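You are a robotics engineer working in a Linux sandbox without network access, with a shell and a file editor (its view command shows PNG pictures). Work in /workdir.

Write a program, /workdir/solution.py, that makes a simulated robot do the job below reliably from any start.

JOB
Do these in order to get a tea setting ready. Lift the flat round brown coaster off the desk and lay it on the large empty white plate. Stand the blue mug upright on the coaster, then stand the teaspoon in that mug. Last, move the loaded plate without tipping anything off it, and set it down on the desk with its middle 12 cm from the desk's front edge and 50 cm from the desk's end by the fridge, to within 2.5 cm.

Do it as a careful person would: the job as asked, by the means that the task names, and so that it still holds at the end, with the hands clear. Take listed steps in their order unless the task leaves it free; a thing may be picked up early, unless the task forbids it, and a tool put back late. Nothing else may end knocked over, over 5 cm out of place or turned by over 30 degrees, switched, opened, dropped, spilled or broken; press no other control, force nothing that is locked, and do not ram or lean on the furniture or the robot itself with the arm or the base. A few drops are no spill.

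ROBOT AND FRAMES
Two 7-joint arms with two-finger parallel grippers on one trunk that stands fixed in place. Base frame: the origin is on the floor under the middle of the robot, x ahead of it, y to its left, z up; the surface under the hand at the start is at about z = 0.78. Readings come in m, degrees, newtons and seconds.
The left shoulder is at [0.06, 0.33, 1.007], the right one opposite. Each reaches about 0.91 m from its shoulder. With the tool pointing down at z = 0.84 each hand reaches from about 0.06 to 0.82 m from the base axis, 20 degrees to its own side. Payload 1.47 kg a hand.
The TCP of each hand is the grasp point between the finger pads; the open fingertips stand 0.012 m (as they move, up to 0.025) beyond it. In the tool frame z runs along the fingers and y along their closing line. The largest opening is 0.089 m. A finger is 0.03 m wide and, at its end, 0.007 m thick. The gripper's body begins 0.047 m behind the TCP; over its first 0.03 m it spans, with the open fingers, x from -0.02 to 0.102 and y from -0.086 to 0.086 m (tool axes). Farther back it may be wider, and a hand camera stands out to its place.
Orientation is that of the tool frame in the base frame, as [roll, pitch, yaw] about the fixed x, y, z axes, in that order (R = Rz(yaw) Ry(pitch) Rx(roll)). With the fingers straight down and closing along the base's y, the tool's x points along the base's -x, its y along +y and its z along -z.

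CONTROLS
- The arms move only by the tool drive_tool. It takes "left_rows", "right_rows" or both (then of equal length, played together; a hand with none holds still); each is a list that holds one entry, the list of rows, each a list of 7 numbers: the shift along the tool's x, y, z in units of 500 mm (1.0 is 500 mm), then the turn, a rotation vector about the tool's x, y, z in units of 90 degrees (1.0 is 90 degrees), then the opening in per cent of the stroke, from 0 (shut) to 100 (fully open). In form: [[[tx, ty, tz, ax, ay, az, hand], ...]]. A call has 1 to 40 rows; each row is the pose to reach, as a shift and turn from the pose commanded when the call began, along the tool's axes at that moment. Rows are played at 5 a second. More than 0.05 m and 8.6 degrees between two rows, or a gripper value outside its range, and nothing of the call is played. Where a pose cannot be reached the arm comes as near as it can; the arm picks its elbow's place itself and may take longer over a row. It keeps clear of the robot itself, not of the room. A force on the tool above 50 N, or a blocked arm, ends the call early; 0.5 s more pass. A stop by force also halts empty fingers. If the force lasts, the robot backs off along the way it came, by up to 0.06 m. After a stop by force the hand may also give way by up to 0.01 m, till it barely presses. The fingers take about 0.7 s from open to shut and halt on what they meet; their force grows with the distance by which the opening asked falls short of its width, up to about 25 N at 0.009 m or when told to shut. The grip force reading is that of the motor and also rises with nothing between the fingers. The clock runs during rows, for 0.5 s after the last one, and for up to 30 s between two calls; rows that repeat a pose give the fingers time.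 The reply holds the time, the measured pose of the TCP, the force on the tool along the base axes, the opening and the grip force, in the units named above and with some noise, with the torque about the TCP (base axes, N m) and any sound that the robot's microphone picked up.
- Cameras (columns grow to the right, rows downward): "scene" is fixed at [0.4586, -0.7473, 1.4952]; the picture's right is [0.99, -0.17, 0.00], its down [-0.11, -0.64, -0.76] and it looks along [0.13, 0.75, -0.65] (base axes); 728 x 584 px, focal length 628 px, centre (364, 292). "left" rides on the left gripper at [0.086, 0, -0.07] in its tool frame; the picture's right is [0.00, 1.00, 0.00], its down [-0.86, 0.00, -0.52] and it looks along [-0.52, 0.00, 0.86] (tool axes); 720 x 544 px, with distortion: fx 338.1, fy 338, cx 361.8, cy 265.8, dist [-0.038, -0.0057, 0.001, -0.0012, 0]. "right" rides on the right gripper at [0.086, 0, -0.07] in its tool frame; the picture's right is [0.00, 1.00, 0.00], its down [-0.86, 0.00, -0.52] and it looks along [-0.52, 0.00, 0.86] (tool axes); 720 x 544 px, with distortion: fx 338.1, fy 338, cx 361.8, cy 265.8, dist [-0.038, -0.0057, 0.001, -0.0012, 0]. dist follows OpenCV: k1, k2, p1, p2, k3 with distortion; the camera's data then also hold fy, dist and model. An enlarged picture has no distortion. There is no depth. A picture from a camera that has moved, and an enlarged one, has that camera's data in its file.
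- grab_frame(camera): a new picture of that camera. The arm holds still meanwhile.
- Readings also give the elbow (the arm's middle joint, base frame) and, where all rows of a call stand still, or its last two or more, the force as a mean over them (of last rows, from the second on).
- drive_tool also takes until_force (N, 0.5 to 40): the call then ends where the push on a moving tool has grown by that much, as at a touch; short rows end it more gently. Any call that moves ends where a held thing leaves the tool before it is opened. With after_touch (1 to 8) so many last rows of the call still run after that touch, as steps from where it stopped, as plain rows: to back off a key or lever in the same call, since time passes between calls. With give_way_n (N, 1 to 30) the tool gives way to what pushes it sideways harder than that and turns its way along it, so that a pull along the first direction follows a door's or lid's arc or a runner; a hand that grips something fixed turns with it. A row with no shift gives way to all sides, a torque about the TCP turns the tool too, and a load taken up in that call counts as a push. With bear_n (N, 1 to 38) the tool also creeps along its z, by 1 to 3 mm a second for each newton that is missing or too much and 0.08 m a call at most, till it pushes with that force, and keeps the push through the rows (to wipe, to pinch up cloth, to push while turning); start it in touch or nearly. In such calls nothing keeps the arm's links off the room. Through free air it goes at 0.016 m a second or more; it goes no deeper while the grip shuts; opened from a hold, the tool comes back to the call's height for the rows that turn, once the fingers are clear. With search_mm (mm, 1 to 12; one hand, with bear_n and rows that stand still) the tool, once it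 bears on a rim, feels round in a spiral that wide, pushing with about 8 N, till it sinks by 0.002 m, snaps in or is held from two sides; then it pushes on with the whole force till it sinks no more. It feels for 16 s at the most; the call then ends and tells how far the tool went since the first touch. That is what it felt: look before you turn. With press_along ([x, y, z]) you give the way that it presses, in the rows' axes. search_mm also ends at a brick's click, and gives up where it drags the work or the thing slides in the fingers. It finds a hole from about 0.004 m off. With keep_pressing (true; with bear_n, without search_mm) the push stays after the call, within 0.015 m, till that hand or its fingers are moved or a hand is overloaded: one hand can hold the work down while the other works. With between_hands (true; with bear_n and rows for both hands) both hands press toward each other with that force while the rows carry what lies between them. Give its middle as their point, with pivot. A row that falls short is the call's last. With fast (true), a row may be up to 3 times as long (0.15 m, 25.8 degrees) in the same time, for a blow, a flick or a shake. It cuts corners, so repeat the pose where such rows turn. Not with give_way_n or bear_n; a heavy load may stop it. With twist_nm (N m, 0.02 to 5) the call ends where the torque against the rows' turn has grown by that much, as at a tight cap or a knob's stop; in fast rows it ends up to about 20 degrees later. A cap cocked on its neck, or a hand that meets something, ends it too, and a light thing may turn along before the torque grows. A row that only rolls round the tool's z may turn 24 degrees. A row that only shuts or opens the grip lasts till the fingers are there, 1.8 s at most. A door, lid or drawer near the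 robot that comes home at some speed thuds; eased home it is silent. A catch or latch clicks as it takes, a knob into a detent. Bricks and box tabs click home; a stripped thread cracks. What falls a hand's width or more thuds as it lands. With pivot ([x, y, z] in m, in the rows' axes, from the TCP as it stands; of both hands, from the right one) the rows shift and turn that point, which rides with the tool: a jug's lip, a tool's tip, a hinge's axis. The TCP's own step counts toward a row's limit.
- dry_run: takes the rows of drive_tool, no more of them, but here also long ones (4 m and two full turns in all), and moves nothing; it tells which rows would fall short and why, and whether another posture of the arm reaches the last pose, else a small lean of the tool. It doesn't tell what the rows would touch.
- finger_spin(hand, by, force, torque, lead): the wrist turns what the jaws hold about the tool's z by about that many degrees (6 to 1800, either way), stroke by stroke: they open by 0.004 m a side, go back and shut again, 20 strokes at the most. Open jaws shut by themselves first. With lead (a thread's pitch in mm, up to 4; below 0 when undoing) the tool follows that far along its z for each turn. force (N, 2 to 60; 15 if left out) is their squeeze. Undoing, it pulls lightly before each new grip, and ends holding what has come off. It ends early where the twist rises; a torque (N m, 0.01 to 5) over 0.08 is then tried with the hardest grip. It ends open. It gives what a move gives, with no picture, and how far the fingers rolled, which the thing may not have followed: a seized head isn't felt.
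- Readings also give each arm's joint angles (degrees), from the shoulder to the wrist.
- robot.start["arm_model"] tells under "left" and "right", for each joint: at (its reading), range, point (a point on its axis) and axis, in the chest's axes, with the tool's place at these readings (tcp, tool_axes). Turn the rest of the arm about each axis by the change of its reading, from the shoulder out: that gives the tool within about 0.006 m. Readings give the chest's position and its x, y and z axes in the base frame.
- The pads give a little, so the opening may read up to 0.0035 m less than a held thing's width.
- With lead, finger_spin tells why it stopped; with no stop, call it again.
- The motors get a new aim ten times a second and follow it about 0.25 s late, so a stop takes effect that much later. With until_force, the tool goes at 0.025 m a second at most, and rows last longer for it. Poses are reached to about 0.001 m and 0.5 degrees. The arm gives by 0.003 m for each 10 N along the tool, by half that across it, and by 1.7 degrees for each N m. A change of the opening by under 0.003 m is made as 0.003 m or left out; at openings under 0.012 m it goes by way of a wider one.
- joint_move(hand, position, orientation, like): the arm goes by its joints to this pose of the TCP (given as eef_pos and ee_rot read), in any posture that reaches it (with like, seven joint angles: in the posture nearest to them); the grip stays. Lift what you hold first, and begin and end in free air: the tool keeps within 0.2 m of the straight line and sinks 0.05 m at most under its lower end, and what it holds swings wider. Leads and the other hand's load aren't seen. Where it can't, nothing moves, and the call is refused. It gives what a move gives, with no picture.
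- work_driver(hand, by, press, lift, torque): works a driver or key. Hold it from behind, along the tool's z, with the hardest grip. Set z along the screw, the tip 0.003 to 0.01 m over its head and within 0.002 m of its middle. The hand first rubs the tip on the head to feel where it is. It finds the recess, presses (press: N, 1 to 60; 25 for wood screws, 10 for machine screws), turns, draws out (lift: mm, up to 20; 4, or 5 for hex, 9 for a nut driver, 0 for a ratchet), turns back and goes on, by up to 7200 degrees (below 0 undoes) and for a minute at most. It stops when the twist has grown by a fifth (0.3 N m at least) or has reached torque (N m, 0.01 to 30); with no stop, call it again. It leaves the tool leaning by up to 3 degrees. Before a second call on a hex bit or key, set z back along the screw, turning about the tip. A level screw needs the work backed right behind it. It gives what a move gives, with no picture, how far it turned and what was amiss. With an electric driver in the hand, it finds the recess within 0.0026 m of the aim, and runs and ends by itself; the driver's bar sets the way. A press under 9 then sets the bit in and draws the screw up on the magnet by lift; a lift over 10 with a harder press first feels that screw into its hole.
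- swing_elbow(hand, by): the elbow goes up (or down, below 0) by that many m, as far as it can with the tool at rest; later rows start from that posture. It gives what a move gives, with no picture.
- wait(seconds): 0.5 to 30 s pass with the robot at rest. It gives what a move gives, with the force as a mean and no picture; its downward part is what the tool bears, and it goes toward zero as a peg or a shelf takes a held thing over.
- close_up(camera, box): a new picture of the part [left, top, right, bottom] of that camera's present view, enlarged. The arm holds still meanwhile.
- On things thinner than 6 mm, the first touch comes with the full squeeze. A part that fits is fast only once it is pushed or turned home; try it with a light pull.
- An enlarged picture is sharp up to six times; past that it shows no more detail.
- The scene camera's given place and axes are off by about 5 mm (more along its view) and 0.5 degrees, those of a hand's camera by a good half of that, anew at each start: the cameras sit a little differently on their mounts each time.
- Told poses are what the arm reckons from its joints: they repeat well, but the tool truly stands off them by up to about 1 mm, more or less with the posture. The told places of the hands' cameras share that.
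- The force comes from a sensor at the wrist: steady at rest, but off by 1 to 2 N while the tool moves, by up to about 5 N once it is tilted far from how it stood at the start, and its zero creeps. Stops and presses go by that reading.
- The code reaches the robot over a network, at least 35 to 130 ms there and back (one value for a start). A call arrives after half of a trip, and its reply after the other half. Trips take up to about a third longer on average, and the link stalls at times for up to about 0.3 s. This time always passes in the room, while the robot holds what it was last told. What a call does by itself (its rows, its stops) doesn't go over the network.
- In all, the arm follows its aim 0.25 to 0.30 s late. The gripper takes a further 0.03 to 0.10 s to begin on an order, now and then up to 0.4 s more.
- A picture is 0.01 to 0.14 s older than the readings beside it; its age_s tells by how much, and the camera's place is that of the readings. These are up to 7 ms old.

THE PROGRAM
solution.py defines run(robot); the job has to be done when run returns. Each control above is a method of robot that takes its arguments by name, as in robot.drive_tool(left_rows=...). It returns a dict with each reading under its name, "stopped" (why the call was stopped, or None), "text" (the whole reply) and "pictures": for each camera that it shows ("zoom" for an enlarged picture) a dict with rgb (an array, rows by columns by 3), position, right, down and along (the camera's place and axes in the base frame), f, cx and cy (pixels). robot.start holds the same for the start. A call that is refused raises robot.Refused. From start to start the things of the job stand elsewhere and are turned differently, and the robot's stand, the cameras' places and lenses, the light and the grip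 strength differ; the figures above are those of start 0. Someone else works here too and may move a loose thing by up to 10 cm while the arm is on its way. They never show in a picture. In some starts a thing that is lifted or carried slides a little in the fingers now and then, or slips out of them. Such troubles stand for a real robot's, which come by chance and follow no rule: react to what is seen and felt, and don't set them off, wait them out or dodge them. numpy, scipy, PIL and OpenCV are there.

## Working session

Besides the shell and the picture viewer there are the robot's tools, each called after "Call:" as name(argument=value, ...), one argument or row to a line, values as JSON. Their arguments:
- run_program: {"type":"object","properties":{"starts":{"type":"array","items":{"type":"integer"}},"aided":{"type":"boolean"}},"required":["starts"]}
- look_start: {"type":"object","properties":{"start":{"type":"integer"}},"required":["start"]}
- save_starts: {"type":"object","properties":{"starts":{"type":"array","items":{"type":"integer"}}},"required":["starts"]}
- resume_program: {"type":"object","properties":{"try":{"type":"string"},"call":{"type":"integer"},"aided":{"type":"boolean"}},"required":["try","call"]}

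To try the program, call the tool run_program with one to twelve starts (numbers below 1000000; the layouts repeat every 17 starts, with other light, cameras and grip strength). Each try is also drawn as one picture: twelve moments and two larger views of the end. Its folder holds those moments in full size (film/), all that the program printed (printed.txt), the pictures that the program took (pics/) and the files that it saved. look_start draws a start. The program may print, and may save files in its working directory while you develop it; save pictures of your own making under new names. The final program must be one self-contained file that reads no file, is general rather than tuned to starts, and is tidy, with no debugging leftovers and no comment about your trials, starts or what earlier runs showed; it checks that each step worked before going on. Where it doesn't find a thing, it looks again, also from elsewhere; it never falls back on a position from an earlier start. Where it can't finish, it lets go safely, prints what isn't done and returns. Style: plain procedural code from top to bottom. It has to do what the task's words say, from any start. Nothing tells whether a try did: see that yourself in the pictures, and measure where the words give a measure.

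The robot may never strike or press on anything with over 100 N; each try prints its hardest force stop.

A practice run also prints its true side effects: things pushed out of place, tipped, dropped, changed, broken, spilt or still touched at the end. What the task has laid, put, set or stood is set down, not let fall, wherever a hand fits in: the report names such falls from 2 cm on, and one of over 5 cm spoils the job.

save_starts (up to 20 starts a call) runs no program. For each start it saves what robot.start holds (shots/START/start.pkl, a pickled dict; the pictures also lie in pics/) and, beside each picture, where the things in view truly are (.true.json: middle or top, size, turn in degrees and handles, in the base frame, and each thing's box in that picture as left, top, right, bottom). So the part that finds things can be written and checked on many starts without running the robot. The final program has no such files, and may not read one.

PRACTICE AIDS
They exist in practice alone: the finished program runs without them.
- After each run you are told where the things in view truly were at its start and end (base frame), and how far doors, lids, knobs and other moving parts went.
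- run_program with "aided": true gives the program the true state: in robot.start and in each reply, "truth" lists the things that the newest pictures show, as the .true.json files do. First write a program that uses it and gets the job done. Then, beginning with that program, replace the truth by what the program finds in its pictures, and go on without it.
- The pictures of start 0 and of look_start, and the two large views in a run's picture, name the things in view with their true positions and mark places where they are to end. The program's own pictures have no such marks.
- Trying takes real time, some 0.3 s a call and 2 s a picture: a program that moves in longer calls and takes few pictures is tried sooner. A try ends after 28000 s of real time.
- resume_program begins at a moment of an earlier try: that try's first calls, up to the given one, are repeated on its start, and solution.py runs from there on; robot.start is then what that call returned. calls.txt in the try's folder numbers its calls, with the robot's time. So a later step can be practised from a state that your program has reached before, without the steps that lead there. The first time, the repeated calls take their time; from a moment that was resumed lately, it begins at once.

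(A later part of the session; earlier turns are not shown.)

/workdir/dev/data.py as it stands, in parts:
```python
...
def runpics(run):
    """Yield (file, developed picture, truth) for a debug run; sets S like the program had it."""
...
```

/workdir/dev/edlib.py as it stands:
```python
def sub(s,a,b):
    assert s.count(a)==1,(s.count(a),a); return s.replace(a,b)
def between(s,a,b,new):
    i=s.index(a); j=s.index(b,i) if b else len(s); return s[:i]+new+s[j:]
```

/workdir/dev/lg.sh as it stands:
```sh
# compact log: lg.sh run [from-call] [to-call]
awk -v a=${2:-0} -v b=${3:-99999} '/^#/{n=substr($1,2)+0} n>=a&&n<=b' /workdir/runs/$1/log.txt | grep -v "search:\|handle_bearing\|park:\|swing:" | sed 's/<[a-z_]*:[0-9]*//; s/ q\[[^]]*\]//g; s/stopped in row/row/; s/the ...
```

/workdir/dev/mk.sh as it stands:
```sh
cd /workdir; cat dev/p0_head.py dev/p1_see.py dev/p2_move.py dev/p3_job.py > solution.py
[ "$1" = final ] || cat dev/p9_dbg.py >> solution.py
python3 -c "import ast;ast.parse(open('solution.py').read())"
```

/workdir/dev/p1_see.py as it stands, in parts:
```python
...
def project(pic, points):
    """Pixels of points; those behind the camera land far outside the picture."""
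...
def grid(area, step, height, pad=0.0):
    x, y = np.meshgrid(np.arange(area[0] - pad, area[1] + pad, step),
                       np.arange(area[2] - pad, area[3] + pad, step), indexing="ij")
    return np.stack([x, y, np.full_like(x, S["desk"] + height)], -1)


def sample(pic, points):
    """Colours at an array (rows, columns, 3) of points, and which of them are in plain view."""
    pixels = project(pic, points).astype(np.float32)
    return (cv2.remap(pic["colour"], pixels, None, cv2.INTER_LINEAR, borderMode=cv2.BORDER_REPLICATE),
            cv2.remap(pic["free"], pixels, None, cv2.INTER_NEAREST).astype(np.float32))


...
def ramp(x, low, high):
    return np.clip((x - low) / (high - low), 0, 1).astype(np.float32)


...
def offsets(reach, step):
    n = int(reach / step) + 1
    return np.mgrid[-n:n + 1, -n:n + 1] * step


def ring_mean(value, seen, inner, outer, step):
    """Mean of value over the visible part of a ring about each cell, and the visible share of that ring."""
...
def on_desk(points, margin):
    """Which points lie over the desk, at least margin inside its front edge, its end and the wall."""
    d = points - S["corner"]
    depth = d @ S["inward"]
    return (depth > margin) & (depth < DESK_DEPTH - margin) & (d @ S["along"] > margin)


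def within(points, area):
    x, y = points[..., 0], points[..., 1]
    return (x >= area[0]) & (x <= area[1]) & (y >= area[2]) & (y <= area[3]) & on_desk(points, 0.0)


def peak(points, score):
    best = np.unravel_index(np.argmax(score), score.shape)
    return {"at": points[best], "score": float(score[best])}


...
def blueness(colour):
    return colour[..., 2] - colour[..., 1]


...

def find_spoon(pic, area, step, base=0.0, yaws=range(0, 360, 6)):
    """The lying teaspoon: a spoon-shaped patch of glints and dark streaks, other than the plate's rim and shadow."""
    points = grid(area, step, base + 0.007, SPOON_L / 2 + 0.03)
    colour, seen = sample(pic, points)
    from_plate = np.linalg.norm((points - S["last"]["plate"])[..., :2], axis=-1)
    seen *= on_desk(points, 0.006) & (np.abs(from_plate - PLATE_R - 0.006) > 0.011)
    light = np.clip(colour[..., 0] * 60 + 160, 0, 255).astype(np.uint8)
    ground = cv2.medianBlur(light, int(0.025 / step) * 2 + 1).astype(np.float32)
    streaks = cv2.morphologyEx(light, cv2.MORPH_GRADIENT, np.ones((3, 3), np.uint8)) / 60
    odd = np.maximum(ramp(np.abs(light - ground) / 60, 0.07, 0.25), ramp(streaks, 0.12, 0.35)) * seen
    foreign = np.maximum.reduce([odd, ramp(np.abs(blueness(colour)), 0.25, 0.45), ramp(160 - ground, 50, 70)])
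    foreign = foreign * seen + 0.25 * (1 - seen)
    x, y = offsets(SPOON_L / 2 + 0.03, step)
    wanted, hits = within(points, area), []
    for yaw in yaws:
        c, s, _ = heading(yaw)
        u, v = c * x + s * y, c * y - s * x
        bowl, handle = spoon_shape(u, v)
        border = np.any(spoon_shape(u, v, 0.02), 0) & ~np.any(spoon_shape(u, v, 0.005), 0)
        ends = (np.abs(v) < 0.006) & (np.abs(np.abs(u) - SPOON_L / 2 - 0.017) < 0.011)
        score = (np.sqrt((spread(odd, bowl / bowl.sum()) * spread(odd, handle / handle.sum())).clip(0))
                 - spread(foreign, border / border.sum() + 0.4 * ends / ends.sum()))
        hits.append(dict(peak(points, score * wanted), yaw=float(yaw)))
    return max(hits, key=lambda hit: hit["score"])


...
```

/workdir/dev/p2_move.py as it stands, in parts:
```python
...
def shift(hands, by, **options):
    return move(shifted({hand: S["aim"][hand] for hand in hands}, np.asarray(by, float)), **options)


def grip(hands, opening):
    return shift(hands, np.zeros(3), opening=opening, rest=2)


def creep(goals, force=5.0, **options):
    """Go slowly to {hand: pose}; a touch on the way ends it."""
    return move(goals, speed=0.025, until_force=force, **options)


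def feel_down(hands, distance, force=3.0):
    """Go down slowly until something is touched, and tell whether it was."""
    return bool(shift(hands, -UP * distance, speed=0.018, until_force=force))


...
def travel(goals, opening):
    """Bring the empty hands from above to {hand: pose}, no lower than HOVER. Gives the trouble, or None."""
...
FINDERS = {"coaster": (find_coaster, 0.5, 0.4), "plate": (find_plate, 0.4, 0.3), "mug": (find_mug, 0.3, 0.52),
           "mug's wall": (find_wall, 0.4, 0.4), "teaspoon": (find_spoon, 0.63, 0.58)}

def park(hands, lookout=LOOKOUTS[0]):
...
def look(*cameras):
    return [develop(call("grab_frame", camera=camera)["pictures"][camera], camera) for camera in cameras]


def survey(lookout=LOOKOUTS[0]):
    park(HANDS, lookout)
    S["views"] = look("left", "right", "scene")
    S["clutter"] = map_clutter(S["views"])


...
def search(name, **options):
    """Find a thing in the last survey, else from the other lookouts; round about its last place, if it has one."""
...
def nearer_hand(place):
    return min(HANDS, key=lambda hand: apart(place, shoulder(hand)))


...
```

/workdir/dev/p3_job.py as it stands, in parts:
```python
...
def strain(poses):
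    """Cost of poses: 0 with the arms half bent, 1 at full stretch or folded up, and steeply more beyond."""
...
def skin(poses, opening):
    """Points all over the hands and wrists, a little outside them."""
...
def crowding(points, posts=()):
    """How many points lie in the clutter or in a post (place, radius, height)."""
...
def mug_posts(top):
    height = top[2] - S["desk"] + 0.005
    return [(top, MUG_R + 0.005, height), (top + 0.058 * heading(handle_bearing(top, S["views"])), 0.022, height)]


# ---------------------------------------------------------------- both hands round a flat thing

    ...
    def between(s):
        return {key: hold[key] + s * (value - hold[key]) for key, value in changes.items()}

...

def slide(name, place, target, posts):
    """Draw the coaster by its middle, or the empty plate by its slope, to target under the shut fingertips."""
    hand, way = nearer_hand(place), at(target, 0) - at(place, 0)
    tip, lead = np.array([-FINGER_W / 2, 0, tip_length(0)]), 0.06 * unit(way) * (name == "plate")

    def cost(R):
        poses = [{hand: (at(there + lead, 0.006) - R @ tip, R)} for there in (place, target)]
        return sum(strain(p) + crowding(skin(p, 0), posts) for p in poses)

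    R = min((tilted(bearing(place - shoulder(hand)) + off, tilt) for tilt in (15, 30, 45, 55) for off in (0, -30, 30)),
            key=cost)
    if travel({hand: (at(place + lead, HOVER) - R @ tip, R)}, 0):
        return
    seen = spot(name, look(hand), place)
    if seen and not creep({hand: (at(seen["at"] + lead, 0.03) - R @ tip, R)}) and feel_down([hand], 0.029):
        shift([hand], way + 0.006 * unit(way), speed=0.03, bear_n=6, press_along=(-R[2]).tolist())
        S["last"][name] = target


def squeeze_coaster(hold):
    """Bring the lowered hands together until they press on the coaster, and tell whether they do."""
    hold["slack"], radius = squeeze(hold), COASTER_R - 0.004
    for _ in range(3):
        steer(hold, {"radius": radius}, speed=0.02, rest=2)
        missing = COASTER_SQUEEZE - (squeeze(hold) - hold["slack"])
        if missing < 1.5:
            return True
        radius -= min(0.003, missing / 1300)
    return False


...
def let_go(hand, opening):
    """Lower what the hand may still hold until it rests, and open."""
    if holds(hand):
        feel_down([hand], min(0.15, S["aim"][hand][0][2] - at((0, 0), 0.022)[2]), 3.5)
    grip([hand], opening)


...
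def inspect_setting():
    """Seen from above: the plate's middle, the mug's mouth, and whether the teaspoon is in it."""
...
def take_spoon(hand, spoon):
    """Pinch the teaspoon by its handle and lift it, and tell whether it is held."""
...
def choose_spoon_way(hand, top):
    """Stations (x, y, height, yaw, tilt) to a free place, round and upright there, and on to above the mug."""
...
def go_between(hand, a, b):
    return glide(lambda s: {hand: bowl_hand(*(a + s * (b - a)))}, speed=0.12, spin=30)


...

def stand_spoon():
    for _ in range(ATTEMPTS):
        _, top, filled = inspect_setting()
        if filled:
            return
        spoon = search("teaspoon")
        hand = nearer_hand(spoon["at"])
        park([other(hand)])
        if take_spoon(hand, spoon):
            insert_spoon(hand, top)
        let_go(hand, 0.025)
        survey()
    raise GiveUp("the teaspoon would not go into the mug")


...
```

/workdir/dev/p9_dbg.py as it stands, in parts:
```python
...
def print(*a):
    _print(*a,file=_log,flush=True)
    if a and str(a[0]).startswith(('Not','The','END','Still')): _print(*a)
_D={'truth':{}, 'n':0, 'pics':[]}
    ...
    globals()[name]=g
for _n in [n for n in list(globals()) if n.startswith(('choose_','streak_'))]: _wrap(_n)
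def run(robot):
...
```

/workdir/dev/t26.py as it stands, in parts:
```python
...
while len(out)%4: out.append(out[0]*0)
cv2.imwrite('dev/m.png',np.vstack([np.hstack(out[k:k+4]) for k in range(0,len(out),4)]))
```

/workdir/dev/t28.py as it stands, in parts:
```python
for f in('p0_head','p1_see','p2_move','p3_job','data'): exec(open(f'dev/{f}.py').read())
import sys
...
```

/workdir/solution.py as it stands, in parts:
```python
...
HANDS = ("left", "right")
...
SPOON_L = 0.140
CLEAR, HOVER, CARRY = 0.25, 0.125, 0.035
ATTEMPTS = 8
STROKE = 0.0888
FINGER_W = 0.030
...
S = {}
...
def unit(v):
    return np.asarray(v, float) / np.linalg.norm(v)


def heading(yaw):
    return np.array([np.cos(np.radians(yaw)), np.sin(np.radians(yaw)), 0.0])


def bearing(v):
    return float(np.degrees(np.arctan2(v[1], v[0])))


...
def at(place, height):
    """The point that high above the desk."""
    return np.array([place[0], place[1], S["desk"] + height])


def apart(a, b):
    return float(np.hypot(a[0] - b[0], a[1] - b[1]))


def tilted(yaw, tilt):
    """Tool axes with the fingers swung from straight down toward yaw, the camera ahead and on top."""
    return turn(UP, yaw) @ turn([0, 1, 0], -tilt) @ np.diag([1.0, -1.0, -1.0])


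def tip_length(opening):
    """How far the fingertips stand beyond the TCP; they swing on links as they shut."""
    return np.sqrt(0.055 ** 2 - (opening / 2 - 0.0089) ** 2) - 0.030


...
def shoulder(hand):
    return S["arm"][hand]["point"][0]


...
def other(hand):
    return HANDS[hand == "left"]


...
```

```bash
cd /workdir; mkdir -p dev/old/v24; cp dev/p?_*.py dev/old/v24/; python3 - <<'E'
import sys; sys.path.insert(0,'dev')
from edlib import *
p='dev/p1_see.py'; s=open(p).read()
s=sub(s,'''def find_spoon(pic,''','''def glints(colour, step):
    """How much each cell stands out by being brighter or darker than round about, and how dark it is round about."""
    light = np.clip(colour[..., 0] * 60 + 160, 0, 255).astype(np.uint8)
    ground = cv2.medianBlur(light, int(0.025 / step) * 2 + 1).astype(np.float32)
    streaks = cv2.morphologyEx(light, cv2.MORPH_GRADIENT, np.ones((3, 3), np.uint8)) / 60
    odd = np.maximum(ramp(np.abs(light - ground) / 60, 0.07, 0.25), ramp(streaks, 0.12, 0.35))
    return odd, ramp(160 - ground, 50, 70)


def find_bowl(pic, area, step):
    """The bowl of a teaspoon that lies on or against the plate: a small patch of glints."""
    points = grid(area, step, 0.01, 0.04)
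    colour, seen = sample(pic, points)
    odd, _ = glints(colour, step)
    inside, share = ring_mean(odd, seen, 0, 0.013, step)
    outside, _ = ring_mean(odd, seen, 0.024, 0.034, step)
    return peak(points, (inside - outside) * ramp(share, 0.3, 0.6) * within(points, area))


def find_spoon(pic,''')
s=between(s,'''    light = np.clip(colour[..., 0] * 60 + 160, 0, 255).astype(np.uint8)
    ground = cv2.medianBlur(light, int(0.025 / step) * 2 + 1).astype(np.float32)
    streaks = cv2.morphologyEx(light, cv2.MORPH_GRADIENT, np.ones((3, 3), np.uint8)) / 60
    odd = np.maximum(ramp(np.abs(light - ground) / 60, 0.07, 0.25), ramp(streaks, 0.12, 0.35)) * seen''','''    x, y = offsets(SPOON_L / 2 + 0.03, step)''','''    odd, dark = glints(colour, step)
    foreign = np.maximum.reduce([odd, dark, ramp(np.abs(blueness(colour)), 0.25, 0.45)]) * seen + 0.25 * (1 - seen)
    odd *= seen
''')
open(p,'w').write(s)

p='dev/p2_move.py'; s=open(p).read()
s=sub(s,'''"teaspoon": (find_spoon, 0.63, 0.58)}''','''"teaspoon": (find_spoon, 0.63, 0.58),
           "teaspoon's bowl": (find_bowl, 0.4, 0.4)}''')
open(p,'w').write(s)

p='dev/p3_job.py'; s=open(p).read()
old=s[s.index('def slide(name'):s.index('def squeeze_coaster')]
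s=s.replace(old,'')
new='''def slide(name, place, target, posts, force=6):
    """Draw a thing to target under the shut fingertips, which press on it at place; the empty plate on its slope."""
    way = at(target, 0) - at(place, 0)
    tip, lead = np.array([-FINGER_W / 2, 0, tip_length(0)]), 0.06 * unit(way) * (name == "plate")

    def cost(choice):
        hand, R = choice
        poses = [{hand: (at(there + lead, 0.006) - R @ tip, R)} for there in (place, target)]
        return (sum(strain(p) + crowding(skin(p, 0), posts) for p in poses) + apart(place, shoulder(hand))
                - R[:, 0] @ unit(at(place, 0) - at(shoulder(hand), 0)) / 4)

    hand, R = min(((hand, tilted(bearing(place - shoulder(hand)) + off, tilt)) for hand in HANDS
                   for tilt in (15, 30, 45, 55) for off in range(-90, 91, 15)), key=cost)
    if travel({hand: (at(place + lead, HOVER) - R @ tip, R)}, STROKE):
        return
    seen = spot(name, look(hand), place, 0.03)
    grip([hand], 0)
    if seen and not creep({hand: (at(seen["at"] + lead, 0.035) - R @ tip, R)}) and feel_down([hand], 0.034):
        shift([hand], way + 0.006 * unit(way), speed=0.03, bear_n=force, press_along=(-R[2]).tolist())
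        S["last"][name] = target


'''
s=sub(s,'''# ---------------------------------------------------------------- both hands round a flat thing''',new+'''# ---------------------------------------------------------------- both hands round a flat thing''')
s=sub(s,'''def stand_spoon():
''','''def clear_spoon(bowl, top):
    """Slide the teaspoon by its bowl away from the plate and the mug, to where a hand has room for it."""
    outline = np.array([0.04 * heading(a) for a in range(0, 360, 30)])

    def cost(there):
        swept = np.vstack([at(bowl + s * (there - bowl), 0.004) + outline for s in (0.25, 0.5, 0.75, 1)])
        return (crowding(np.vstack([swept, at(there, 0.004) + 2.5 * outline])) + 5 * np.sum(~on_desk(swept, 0.03))
                + 100 * max(0, 0.27 - apart(there, top)) + 10 * apart(there, bowl)
                + 50 * max(0, apart(there, shoulder(nearer_hand(there))) - 0.6))

    outward = bearing(bowl - top)
    target = min((bowl + way * heading(outward + off) for way in (0.08, 0.12, 0.16, 0.2) for off in range(-75, 76, 15)),
                 key=cost)
    slide("teaspoon's bowl", bowl, target, mug_posts(top), force=3)
    S["last"]["teaspoon"] = target


def stand_spoon():
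''')
open(p,'w').write(s)
E
cat > dev/x4.py <<'E'

# ---- experiment: drop the spoon on purpose near the plate, recover with the truth
_rng=np.random.default_rng(0); ATTEMPTS=30
def _truebowl():
    t=_D['truth']['teaspoon']; return at(np.array(t['centre'])+0.047*np.cos(np.radians(t['tilt']))*heading(t['yaw']),0.01)
_spot2=spot
def spot(name,pics,near=None,*a,**k):
    if name=="teaspoon's bowl":
        print('   HOVERPIC #%d'%pics[0]['n']); return {'at':_truebowl()+_rng.normal(0,0.003,3)*[1,1,0]}
    return _spot2(name,pics,near,*a,**k)
def drop(hand,top):
    way=choose_spoon_way(hand,top)
    for k in range(3):
        if go_between(hand,way[k],way[k+1]): return
    u=_rng.uniform(0.3,1.6); print('   DROP at',round(u,2))
    if u<1: go_between(hand,way[3],way[3]+u*(way[4]-way[3]))
    else:
        go_between(hand,way[3],way[4]); go_between(hand,way[4],way[4]+(u-1)*(way[5]-way[4]))
    grip([hand],0.03); S['last']['teaspoon']=S['aim'][hand][0]
def stand_spoon():
    global _rng
    _rng=np.random.default_rng(int(1e4*S['readings']['time_s']+1e4*S['goal'][0])); drops=0
    for _ in range(14):
        plate,top,filled=inspect_setting()
        t=_D['truth']['teaspoon']; b=_truebowl(); e=2*np.array(t['centre'])-b
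        print('   STATE #%d bowl r %.3f handle r %.3f tilt %d z %.3f filled %s'%(_D['n'],apart(b,plate),apart(e,plate),t['tilt'],t['centre'][2],filled))
        if filled or t['centre'][2]<0.7: return
        if min(apart(b,plate),apart(e,plate),apart(t['centre'],plate))<0.135:
            park(HANDS); clear_spoon(b,top)
        elif drops==4: return
        else:
            spoon=search('teaspoon'); hand=nearer_hand(spoon['at']); park([other(hand)])
            if take_spoon(hand,spoon): drop(hand,top); drops+=1
            let_go(hand,0.025)
        survey()
def move_plate(): pass
def check_setting(): pass
E
sh dev/mk.sh; cat dev/x4.py >> solution.py; sed -i "s/for _n in \[n for n in list(globals()) if n.startswith(('choose_','streak_'))\]/for _n in [n for n in list(globals()) if n.startswith(('choose_','streak_')) and n not in('choose_coaster_hold','choose_spoon_way')]/" dev/p9_dbg.py; sh dev/mk.sh; cat dev/x4.py >> solution.py
```

```text
(no output)
```

Call:
run_program(
  starts=[226,230,233,235],
  aided=true,
)

```text
start 226: the program ran to its end; ended at 489 s after 282 calls; force stops 0; side effects: none; picture: runs/025_start226/film.png
truly, at the start (base frame, m): coaster middle [0.575, 0.21, 0.783], turned 61.0 degrees; side plate middle [0.576, -0.081, 0.79], turned 2.0 degrees; mug middle [0.803, 0.191, 0.827], turned -158.0 degrees; teaspoon middle [0.445, -0.272, 0.787], turned 31.0 degrees; desk top fridge end top [0.69, 0.21, 0.78], turned -90.0 degrees
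truly, at the end (base frame, m): coaster middle [0.574, -0.08, 0.789], turned 63.0 degrees; side plate middle [0.575, -0.081, 0.79], turned 3.0 degrees; mug middle [0.557, -0.081, 0.84], turned 177.0 degrees; teaspoon middle [0.545, -0.299, 0.787], turned -118.0 degrees; desk top fridge end top [0.69, 0.21, 0.78], turned -90.0 degrees; green rag middle [0.453, 0.509, 0.787], its own corners [[0.347, 0.581, 0.783], [0.349, 0.566, 0.79], [0.526, 0.6, 0.79], [0.525, 0.603, 0.783]], 53% lying open; plum drink bottle middle [0.73, -0.55, 0.881], turned -82.0 degrees
truly, parts that move: chair seat turns from 0 (shut) to 360 (open) degrees: 0 at the start, 0 to 0 on the way, 0 at the end; top desk drawer slides from 0 (shut) to 340 (open) mm: 0 at the start, 0 to 0 on the way, 0 at the end; middle desk drawer slides from 0 (shut) to 340 (open) mm: 0 at the start, 0 to 0 on the way, 0 at the end
The tea setting is ready.
END calls 282 t 488.7

start 230: the program ran to its end; ended at 337 s after 209 calls; force stops 0; side effects: none; picture: runs/025_start230/film.png
truly, at the start (base frame, m): coaster middle [0.635, 0.304, 0.783], turned -149.0 degrees; side plate middle [0.536, -0.048, 0.79], turned 1.0 degrees; mug middle [0.744, 0.145, 0.827], turned 88.0 degrees; teaspoon middle [0.398, -0.308, 0.787], turned -127.0 degrees; desk top fridge end top [0.69, 0.21, 0.78], turned -90.0 degrees; green rag middle [0.453, 0.509, 0.787], its own corners [[0.347, 0.581, 0.783], [0.349, 0.566, 0.79], [0.526, 0.6, 0.79], [0.525, 0.603, 0.783]], 53% lying open
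truly, at the end (base frame, m): coaster middle [0.507, -0.234, 0.789], turned -148.0 degrees; side plate middle [0.506, -0.242, 0.79], turned 7.0 degrees; mug middle [0.523, -0.216, 0.84], turned 37.0 degrees; teaspoon middle [0.569, -0.241, 0.8], turned -123.0 degrees; desk top fridge end top [0.69, 0.21, 0.78], turned -90.0 degrees; green rag middle [0.453, 0.509, 0.787], its own corners [[0.347, 0.581, 0.783], [0.349, 0.566, 0.79], [0.526, 0.6, 0.79], [0.525, 0.603, 0.783]], 53% lying open; plum drink bottle middle [0.73, -0.55, 0.881], turned -82.0 degrees
truly, parts that move: wide desk drawer slides from 0 (shut) to 340 (open) mm: 0 at the start, 0 to 0 on the way, 0 at the end; chair seat turns from 0 (shut) to 360 (open) degrees: 0 at the start, 0 to 0 on the way, 0 at the end
Not done: teaspoon in the mug, plate at its place, setting whole at the end (the plate is not to be seen).
END calls 209 t 336.9

start 233: the program ran to its end; ended at 592 s after 331 calls; force stops 0; side effects: none; picture: runs/025_start233/film.png
truly, at the start (base frame, m): coaster middle [0.431, 0.072, 0.783], turned -150.0 degrees; side plate middle [0.736, -0.041, 0.79], turned 82.0 degrees; mug middle [0.665, 0.273, 0.827], turned -1.0 degrees; teaspoon middle [0.414, -0.153, 0.787], turned -134.0 degrees; desk top fridge end top [0.69, 0.26, 0.78], turned -90.0 degrees
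truly, at the end (base frame, m): coaster middle [0.551, 0.063, 0.789], turned -145.0 degrees; side plate middle [0.551, 0.062, 0.79], turned 88.0 degrees; mug middle [0.575, 0.056, 0.84], turned -18.0 degrees; teaspoon middle [0.448, 0.34, 0.787], turned -121.0 degrees; desk top fridge end top [0.69, 0.26, 0.78], turned -90.0 degrees; lid middle [0.73, -0.5, 0.978], turned -82.0 degrees; green rag middle [0.453, 0.559, 0.787], its own corners [[0.346, 0.631, 0.783], [0.349, 0.616, 0.79], [0.526, 0.65, 0.79], [0.525, 0.653, 0.783]], 53% lying open; plum drink bottle middle [0.73, -0.5, 0.881], turned -82.0 degrees
truly, parts that move: top desk drawer slides from 0 (shut) to 340 (open) mm: 0 at the start, 0 to 0 on the way, 0 at the end; chair seat turns from 0 (shut) to 360 (open) degrees: 0 at the start, 0 to 0 on the way, 0 at the end; middle desk drawer slides from 0 (shut) to 340 (open) mm: 0 at the start, 0 to 0 on the way, 0 at the end
The tea setting is ready.
END calls 331 t 592.0

start 235: the program ran to its end; ended at 616 s after 330 calls; force stops 0; side effects: none; picture: runs/025_start235/film.png
truly, at the start (base frame, m): coaster middle [0.464, 0.228, 0.783], turned 28.0 degrees; side plate middle [0.571, -0.069, 0.79], turned 174.0 degrees; mug middle [0.929, 0.173, 0.827], turned -3.0 degrees; teaspoon middle [0.441, -0.305, 0.787], turned -108.0 degrees; desk top fridge end top [0.69, 0.21, 0.78], turned -90.0 degrees
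truly, at the end (base frame, m): coaster middle [0.567, -0.088, 0.789], turned 27.0 degrees; side plate middle [0.568, -0.084, 0.79], turned 173.0 degrees; mug middle [0.579, -0.097, 0.84], turned -32.0 degrees; teaspoon middle [0.596, -0.201, 0.787], turned 173.0 degrees; desk top fridge end top [0.69, 0.21, 0.78], turned -90.0 degrees; green rag middle [0.453, 0.509, 0.787], its own corners [[0.347, 0.581, 0.783], [0.349, 0.566, 0.79], [0.526, 0.6, 0.79], [0.525, 0.603, 0.783]], 53% lying open; plum drink bottle middle [0.73, -0.55, 0.881], turned -82.0 degrees
truly, parts that move: chair seat turns from 0 (shut) to 360 (open) degrees: 0 at the start, 0 to 0 on the way, 0 at the end; top desk drawer slides from 0 (shut) to 340 (open) mm: 0 at the start, 0 to 0 on the way, 0 at the end
The tea setting is ready.
END calls 330 t 616.1
```

```bash
cd /workdir; for r in 226 230 233 235; do echo == $r; awk '/STATE/{on=1} on' runs/025_start$r/log.txt | grep -E "STATE|DROP|slide:|left the tool|REFUSED|TXT" | grep -v "travel\|grip:\|swing" | sed 's/<[a-z_]*:[0-9]*//; s/ q\[[^]]*\]//g; s/stopped in row/row/; s/the force on the tool changed by as much.*/touch/; s/ o0.0000//' | cut -c1-120; done
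```

```text
== 226
   STATE #75 bowl r 0.185 handle r 0.269 tilt 0 z 0.787 filled False
   DROP at 0.99
      TXT heard: thud
   STATE #101 bowl r 0.119 handle r 0.043 tilt 17 z 0.802 filled False
#108 t166 slide:747 r p[0.5373 -0.2000 0.8426] F[-0.3 -0.1 -0.8] 
#109 t169 feel_down:547 r p[0.5374 -0.1995 0.8132] F[-0.3 -0.7 -0.5] STOP row 12 (right hand): touch
#110 t176 slide:748 r p[0.4504 -0.3392 0.8124] F[0.3 1.4 3.9] 
   STATE #119 bowl r 0.280 handle r 0.203 tilt 5 z 0.787 filled False
#130 t213 go_between:1145 r p[0.5088 -0.2950 0.8306] F[-0.2 -0.4 -0.8] STOP row 5 (right hand): the held thing left the 
   STATE #140 bowl r 0.277 handle r 0.192 tilt 18 z 0.787 filled False
   DROP at 0.83
      TXT heard: thud
   STATE #165 bowl r 0.123 handle r 0.054 tilt 15 z 0.801 filled False
#172 t282 slide:747 r p[0.5565 -0.1979 0.8426] F[-0.1 -0.8 -0.3] 
#173 t285 feel_down:547 r p[0.5571 -0.1978 0.8206] F[-0.4 -0.4 -1.6] STOP row 10 (right hand): touch
#174 t292 slide:748 r p[0.4504 -0.3252 0.8073] F[1.0 1.1 3.0] 
   STATE #183 bowl r 0.116 handle r 0.074 tilt 15 z 0.801 filled False
#190 t318 slide:747 r p[0.5438 -0.1913 0.8426] F[-0.1 -0.7 -0.4] 
#191 t321 feel_down:547 r p[0.5447 -0.1913 0.8225] F[-0.4 -0.4 0.5] STOP row 10 (right hand): touch
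#192 t329 slide:748 r p[0.4539 -0.3306 0.8074] F[0.3 2.0 3.6] 
   STATE #201 bowl r 0.116 handle r 0.074 tilt 15 z 0.801 filled False
#208 t351 slide:747 r p[0.5465 -0.1874 0.8430] F[-0.2 0.0 -0.8] 
#209 t354 feel_down:547 r p[0.5468 -0.1874 0.8237] F[-0.3 -0.4 -0.3] STOP row 9 (right hand): touch
#210 t362 slide:748 r p[0.4966 -0.3454 0.8073] F[-0.2 2.6 4.3] 
   STATE #219 bowl r 0.118 handle r 0.074 tilt 15 z 0.800 filled False
#226 t385 slide:747 r p[0.5445 -0.1979 0.8424] F[0.0 -0.1 -0.6] 
#227 t387 feel_down:547 r p[0.5444 -0.1980 0.8163] F[-0.2 -0.2 -0.5] STOP row 12 (right hand): touch
#228 t395 slide:748 r p[0.5434 -0.3641 0.8093] F[0.0 1.0 2.7] 
   STATE #237 bowl r 0.270 handle r 0.209 tilt 5 z 0.787 filled False
   DROP at 0.35
   STATE #262 bowl r 0.121 handle r 0.068 tilt 15 z 0.801 filled False
#269 t464 slide:747 r p[0.5861 -0.1974 0.8429] F[-0.2 0.0 -0.1] 
#270 t467 feel_down:547 r p[0.5864 -0.1972 0.8170] F[-0.4 -0.3 0.0] STOP row 12 (right hand): touch
#271 t475 slide:748 r p[0.5234 -0.3501 0.8116] F[0.4 1.1 3.0] 
   STATE #280 bowl r 0.261 handle r 0.177 tilt 13 z 0.787 filled False
== 230
   STATE #102 bowl r 0.343 handle r 0.251 tilt 0 z 0.787 filled False
   DROP at 0.87
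      TXT heard: thud
   STATE #127 bowl r 0.143 handle r 0.055 tilt 15 z 0.799 filled False
#134 t213 slide:747 r p[0.5230 -0.1817 0.8419] F[0.6 1.1 1.2] 
#135 t216 feel_down:547 r p[0.5239 -0.1828 0.8145] F[0.3 1.0 0.7] STOP row 12 (right hand): touch
#136 t222 slide:748 r p[0.5027 -0.3072 0.8124] F[0.6 1.6 1.4] 
   STATE #145 bowl r 0.258 handle r 0.169 tilt 13 z 0.787 filled False
   DROP at 1.34
      TXT heard: thud
   STATE #171 bowl r 0.058 handle r 0.035 tilt 76 z 0.852 filled False
#178 t292 slide:747 l p[0.5204 -0.1041 0.8412] F[0.1 -0.3 0.2] 
#179 t295 feel_down:547 l p[0.5205 -0.1042 0.8123] F[0.3 -0.4 0.6] STOP row 12 (left hand): touch
#180 t304 slide:748 l p[0.4969 -0.2985 0.8119] F[0.1 4.2 4.2] 
#181 t306 slide:748 l p[0.4962 -0.3081 0.8122] F[0.9 2.9 1.9] 
== 233
   STATE #71 bowl r 0.390 handle r 0.306 tilt 0 z 0.787 filled False
   DROP at 1.16
      TXT heard: thud
   STATE #97 bowl r 0.064 handle r 0.088 tilt 17 z 0.800 filled False
#104 t157 slide:747 r p[0.6701 -0.0410 0.8426] F[1.2 -0.8 0.0] 
#105 t159 feel_down:547 r p[0.6700 -0.0406 0.8186] F[1.3 -0.6 0.2] STOP row 11 (right hand): touch
#106 t168 slide:748 r p[0.4814 0.0062 0.8242] F[5.7 -1.3 2.8] 
#107 t170 slide:748 r p[0.4728 0.0079 0.8248] F[4.7 -2.6 3.9] 
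   STATE #116 bowl r 0.067 handle r 0.106 tilt 13 z 0.800 filled False
#123 t198 slide:747 r p[0.5038 0.0046 0.8427] F[0.5 -0.4 -0.1] 
#124 t200 feel_down:547 r p[0.5039 0.0046 0.8196] F[0.5 -0.7 0.0] STOP row 10 (right hand): touch
#125 t209 slide:748 r p[0.4241 0.1857 0.8071] F[0.9 -2.5 2.6] 
   STATE #134 bowl r 0.111 handle r 0.159 tilt 13 z 0.787 filled False
#141 t237 slide:747 r p[0.4803 0.0783 0.8427] F[-0.1 -0.3 0.1] 
#142 t240 feel_down:547 r p[0.4801 0.0790 0.8137] F[-0.2 -0.7 0.8] STOP row 13 (right hand): touch
#143 t248 slide:748 r p[0.4251 0.2348 0.8130] F[0.1 -1.8 3.7] 
   STATE #152 bowl r 0.270 handle r 0.325 tilt 18 z 0.787 filled False
   DROP at 0.97
      TXT heard: thud
   STATE #179 bowl r 0.130 handle r 0.054 tilt 14 z 0.799 filled False
#186 t328 slide:747 l p[0.5175 0.1110 0.8429] F[-0.1 -0.6 0.4] 
#187 t331 feel_down:547 l p[0.5179 0.1108 0.8151] F[0.2 -0.6 0.3] STOP row 12 (left hand): touch
#188 t338 slide:748 l p[0.5734 0.2671 0.8102] F[0.5 -1.8 3.0] 
   STATE #197 bowl r 0.257 handle r 0.169 tilt 18 z 0.787 filled False
#209 t375 take_spoon:1116 l p[0.5715 0.1826 0.8351] F[-0.1 -0.2 0.6] STOP row 6 (left hand): the held thing left the too
   STATE #219 bowl r 0.248 handle r 0.160 tilt 13 z 0.787 filled False
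   DROP at 0.81
      TXT heard: thud
   STATE #246 bowl r 0.144 handle r 0.054 tilt 16 z 0.799 filled False
#253 t448 slide:747 l p[0.5530 0.1399 0.8429] F[-0.6 -0.6 0.5] 
#254 t451 feel_down:547 l p[0.5529 0.1393 0.8127] F[-0.5 -0.4 1.2] STOP row 13 (left hand): touch
#255 t457 slide:748 l p[0.5324 0.2637 0.8112] F[-0.3 -1.5 3.0] 
   STATE #264 bowl r 0.267 handle r 0.179 tilt 18 z 0.787 filled False
   DROP at 1.54
      TXT heard: thud
   STATE #292 bowl r 0.062 handle r 0.154 tilt 4 z 0.796 filled False
#299 t531 slide:747 l p[0.5619 0.0676 0.8415] F[-0.4 -0.5 0.6] 
#300 t533 feel_down:547 l p[0.5622 0.0673 0.8198] F[-0.4 -0.6 1.0] STOP row 10 (left hand): touch
#301 t542 slide:748 l p[0.4580 0.2362 0.8157] F[-0.5 -0.7 0.6] 
#302 t544 slide:748 l p[0.4543 0.2435 0.8106] F[-0.6 -0.7 0.5] 
   STATE #311 bowl r 0.118 handle r 0.186 tilt 13 z 0.787 filled False
#318 t567 slide:747 l p[0.4937 0.1650 0.8437] F[-0.4 -1.0 0.8] 
#319 t570 feel_down:547 l p[0.4943 0.1656 0.8161] F[-0.4 -0.2 1.1] STOP row 12 (left hand): touch
#320 t578 slide:748 l p[0.4145 0.3111 0.8118] F[-0.2 -2.2 3.4] 
   STATE #329 bowl r 0.270 handle r 0.325 tilt 18 z 0.787 filled False
== 235
   STATE #75 bowl r 0.313 handle r 0.221 tilt 0 z 0.787 filled False
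   DROP at 1.41
      TXT heard: thud
   STATE #101 bowl r 0.051 handle r 0.043 tilt 84 z 0.855 filled False
#108 t162 slide:747 r p[0.5523 -0.1335 0.8938] F[0.2 -0.1 0.3] STOP row 13 (right hand): touch
   STATE #117 bowl r 0.059 handle r 0.105 tilt 8 z 0.800 filled False
#124 t189 slide:747 r p[0.5558 -0.1402 0.8409] F[0.5 1.5 0.2] 
#125 t192 feel_down:547 r p[0.5558 -0.1399 0.8183] F[0.3 0.8 0.4] STOP row 10 (right hand): touch
#126 t200 slide:748 r p[0.4896 -0.3258 0.8062] F[0.2 3.1 3.2] 
   STATE #135 bowl r 0.104 handle r 0.133 tilt 0 z 0.787 filled False
#142 t226 slide:747 r p[0.5557 -0.1902 0.8426] F[0.4 0.7 -0.6] 
#143 t229 feel_down:547 r p[0.5558 -0.1906 0.8225] F[0.1 -0.1 0.1] STOP row 10 (right hand): touch
#144 t238 slide:748 r p[0.5133 -0.3832 0.8077] F[0.1 2.4 3.4] 
   STATE #153 bowl r 0.103 handle r 0.133 tilt 5 z 0.787 filled False
#160 t263 slide:747 r p[0.5582 -0.1908 0.8428] F[0.0 0.6 -0.5] 
#161 t265 feel_down:547 r p[0.5586 -0.1908 0.8225] F[0.3 -0.6 0.3] STOP row 10 (right hand): touch
#162 t274 slide:748 r p[0.5184 -0.3835 0.8074] F[-0.2 2.3 3.5] 
   STATE #171 bowl r 0.104 handle r 0.133 tilt 0 z 0.787 filled False
#178 t299 slide:747 r p[0.5516 -0.1846 0.8423] F[0.1 0.6 -0.1] 
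#179 t301 feel_down:547 r p[0.5517 -0.1846 0.8255] F[0.0 0.1 0.6] STOP row 9 (right hand): touch
#180 t310 slide:748 r p[0.4601 -0.3596 0.8075] F[0.3 2.5 2.6] 
   STATE #189 bowl r 0.104 handle r 0.133 tilt 0 z 0.787 filled False
#196 t335 slide:747 r p[0.5498 -0.1892 0.8434] F[-0.3 0.8 -0.3] 
#197 t338 feel_down:547 r p[0.5501 -0.1897 0.8237] F[0.6 0.4 0.1] STOP row 10 (right hand): touch
#198 t346 slide:748 r p[0.4179 -0.3363 0.8085] F[1.3 2.2 2.9] 
   STATE #207 bowl r 0.104 handle r 0.134 tilt 0 z 0.787 filled False
#214 t372 slide:747 r p[0.5556 -0.1898 0.8424] F[0.0 0.7 -0.9] 
#215 t375 feel_down:547 r p[0.5559 -0.1902 0.8228] F[0.5 -0.1 -0.2] STOP row 10 (right hand): touch
#216 t383 slide:748 r p[0.5134 -0.3829 0.8076] F[-0.6 3.0 3.4] 
   STATE #225 bowl r 0.104 handle r 0.134 tilt 0 z 0.787 filled False
#232 t410 slide:747 r p[0.5533 -0.1851 0.8426] F[0.0 0.3 -0.5] 
#233 t412 feel_down:547 r p[0.5542 -0.1852 0.8255] F[0.4 -0.3 0.4] STOP row 9 (right hand): touch
#234 t421 slide:748 r p[0.4627 -0.3612 0.8076] F[0.9 2.2 2.6] 
   STATE #243 bowl r 0.104 handle r 0.134 tilt 0 z 0.787 filled False
#250 t448 slide:747 r p[0.5526 -0.1901 0.8425] F[-0.1 0.1 -0.6] 
#251 t451 feel_down:547 r p[0.5529 -0.1903 0.8224] F[-0.1 -0.2 0.1] STOP row 10 (right hand): touch
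#252 t459 slide:748 r p[0.5647 -0.3877 0.8071] F[-0.1 2.6 2.6] 
   STATE #261 bowl r 0.106 handle r 0.135 tilt 13 z 0.787 filled False
#268 t486 slide:747 r p[0.5548 -0.1946 0.8425] F[0.1 0.5 -0.9] 
#269 t489 feel_down:547 r p[0.5549 -0.1948 0.8194] F[0.0 -0.1 0.2] STOP row 10 (right hand): touch
#270 t497 slide:748 r p[0.5679 -0.3919 0.8074] F[-0.6 2.6 2.7] 
   STATE #279 bowl r 0.104 handle r 0.134 tilt 18 z 0.787 filled False
#286 t524 slide:747 r p[0.5619 -0.1893 0.8419] F[0.2 0.4 -0.5] 
#287 t527 feel_down:547 r p[0.5621 -0.1894 0.8236] F[0.3 -0.1 -0.2] STOP row 9 (right hand): touch
#288 t535 slide:748 r p[0.5326 -0.3843 0.8074] F[0.1 2.1 2.4] 
   STATE #297 bowl r 0.109 handle r 0.139 tilt 13 z 0.787 filled False
#304 t559 slide:747 r p[0.5498 -0.1907 0.8437] F[0.2 0.5 -0.5] 
#305 t562 feel_down:547 r p[0.5498 -0.1905 0.8231] F[0.3 0.0 0.0] STOP row 10 (right hand): touch
#306 t570 slide:748 r p[0.4270 -0.3451 0.8084] F[1.1 2.5 2.8] 
   STATE #315 bowl r 0.109 handle r 0.139 tilt 13 z 0.787 filled False
#322 t598 slide:747 r p[0.5530 -0.1939 0.8439] F[0.6 0.7 -0.7] 
#323 t601 feel_down:547 r p[0.5531 -0.1940 0.8214] F[0.5 0.2 -0.1] STOP row 10 (right hand): touch
#324 t609 slide:748 r p[0.4296 -0.3483 0.8086] F[0.3 0.9 0.8] 
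```

```bash
cd /workdir; cat > dev/t29.py <<'E'
for f in('p0_head','p1_see','p2_move','p3_job','data'): exec(open(f'dev/{f}.py').read())
import sys,re
cases=[]
for run_ in sys.argv[1:]:
    log=open(f'runs/{run_}/log.txt').read()
    ns=[int(n) for n in re.findall(r'STATE #(\d+)',log)]; hov=[int(n) for n in re.findall(r'HOVERPIC #(\d+)',log)]
    L=list(runpics(run_)); idx={l[1]:k for k,l in enumerate(L)}; prev=None
    for n in ns:
        k=idx[n]; T=L[k][3]; t=T['teaspoon']; c=np.array(t['centre']); pl=np.array(T['side plate']['centre'])
        if apart(c,pl)>0.17 or (prev is not None and apart(prev,c)<0.01): continue
        prev=c; ks=[k-3,k-2,k-1,k]+([k+1] if k+1<len(L) and L[k+1][1] in hov else [])
        pics=[L[j][2]() for j in ks]
        cases.append(dict(name=run_[-3:]+'#%d'%n,pics=pics,T=T,S={q:S[q] for q in('desk','corner','inward','along')}))
pickle.dump(cases,open('/tmp/cases.pkl','wb'))
ims=[]
for c in cases:
    S.update(c['S']); pl=np.array(c['T']['side plate']['centre']); pic=c['pics'][3]
    px=project(pic,grid((pl[0]-.19,pl[0]+.19,pl[1]-.19,pl[1]+.19),0.0016,0.012)).astype(np.float32)
    im=cv2.remap(pic['rgb'][:,:,::-1].copy(),px,None,cv2.INTER_LINEAR)[::-1,::-1][:236,:236]; im=cv2.convertScaleAbs(im,alpha=140/np.median(im))
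    cv2.putText(im,c['name'],(2,12),0,0.45,(0,255,255)); ims.append(im)
while len(ims)%6: ims.append(ims[0]*0)
cv2.imwrite('dev/m.png',np.vstack([np.hstack(ims[k:k+6]) for k in range(0,len(ims),6)]))
E
python3 dev/t29.py 025_start226 025_start230 025_start233 025_start235
```

```text
(no output)
```

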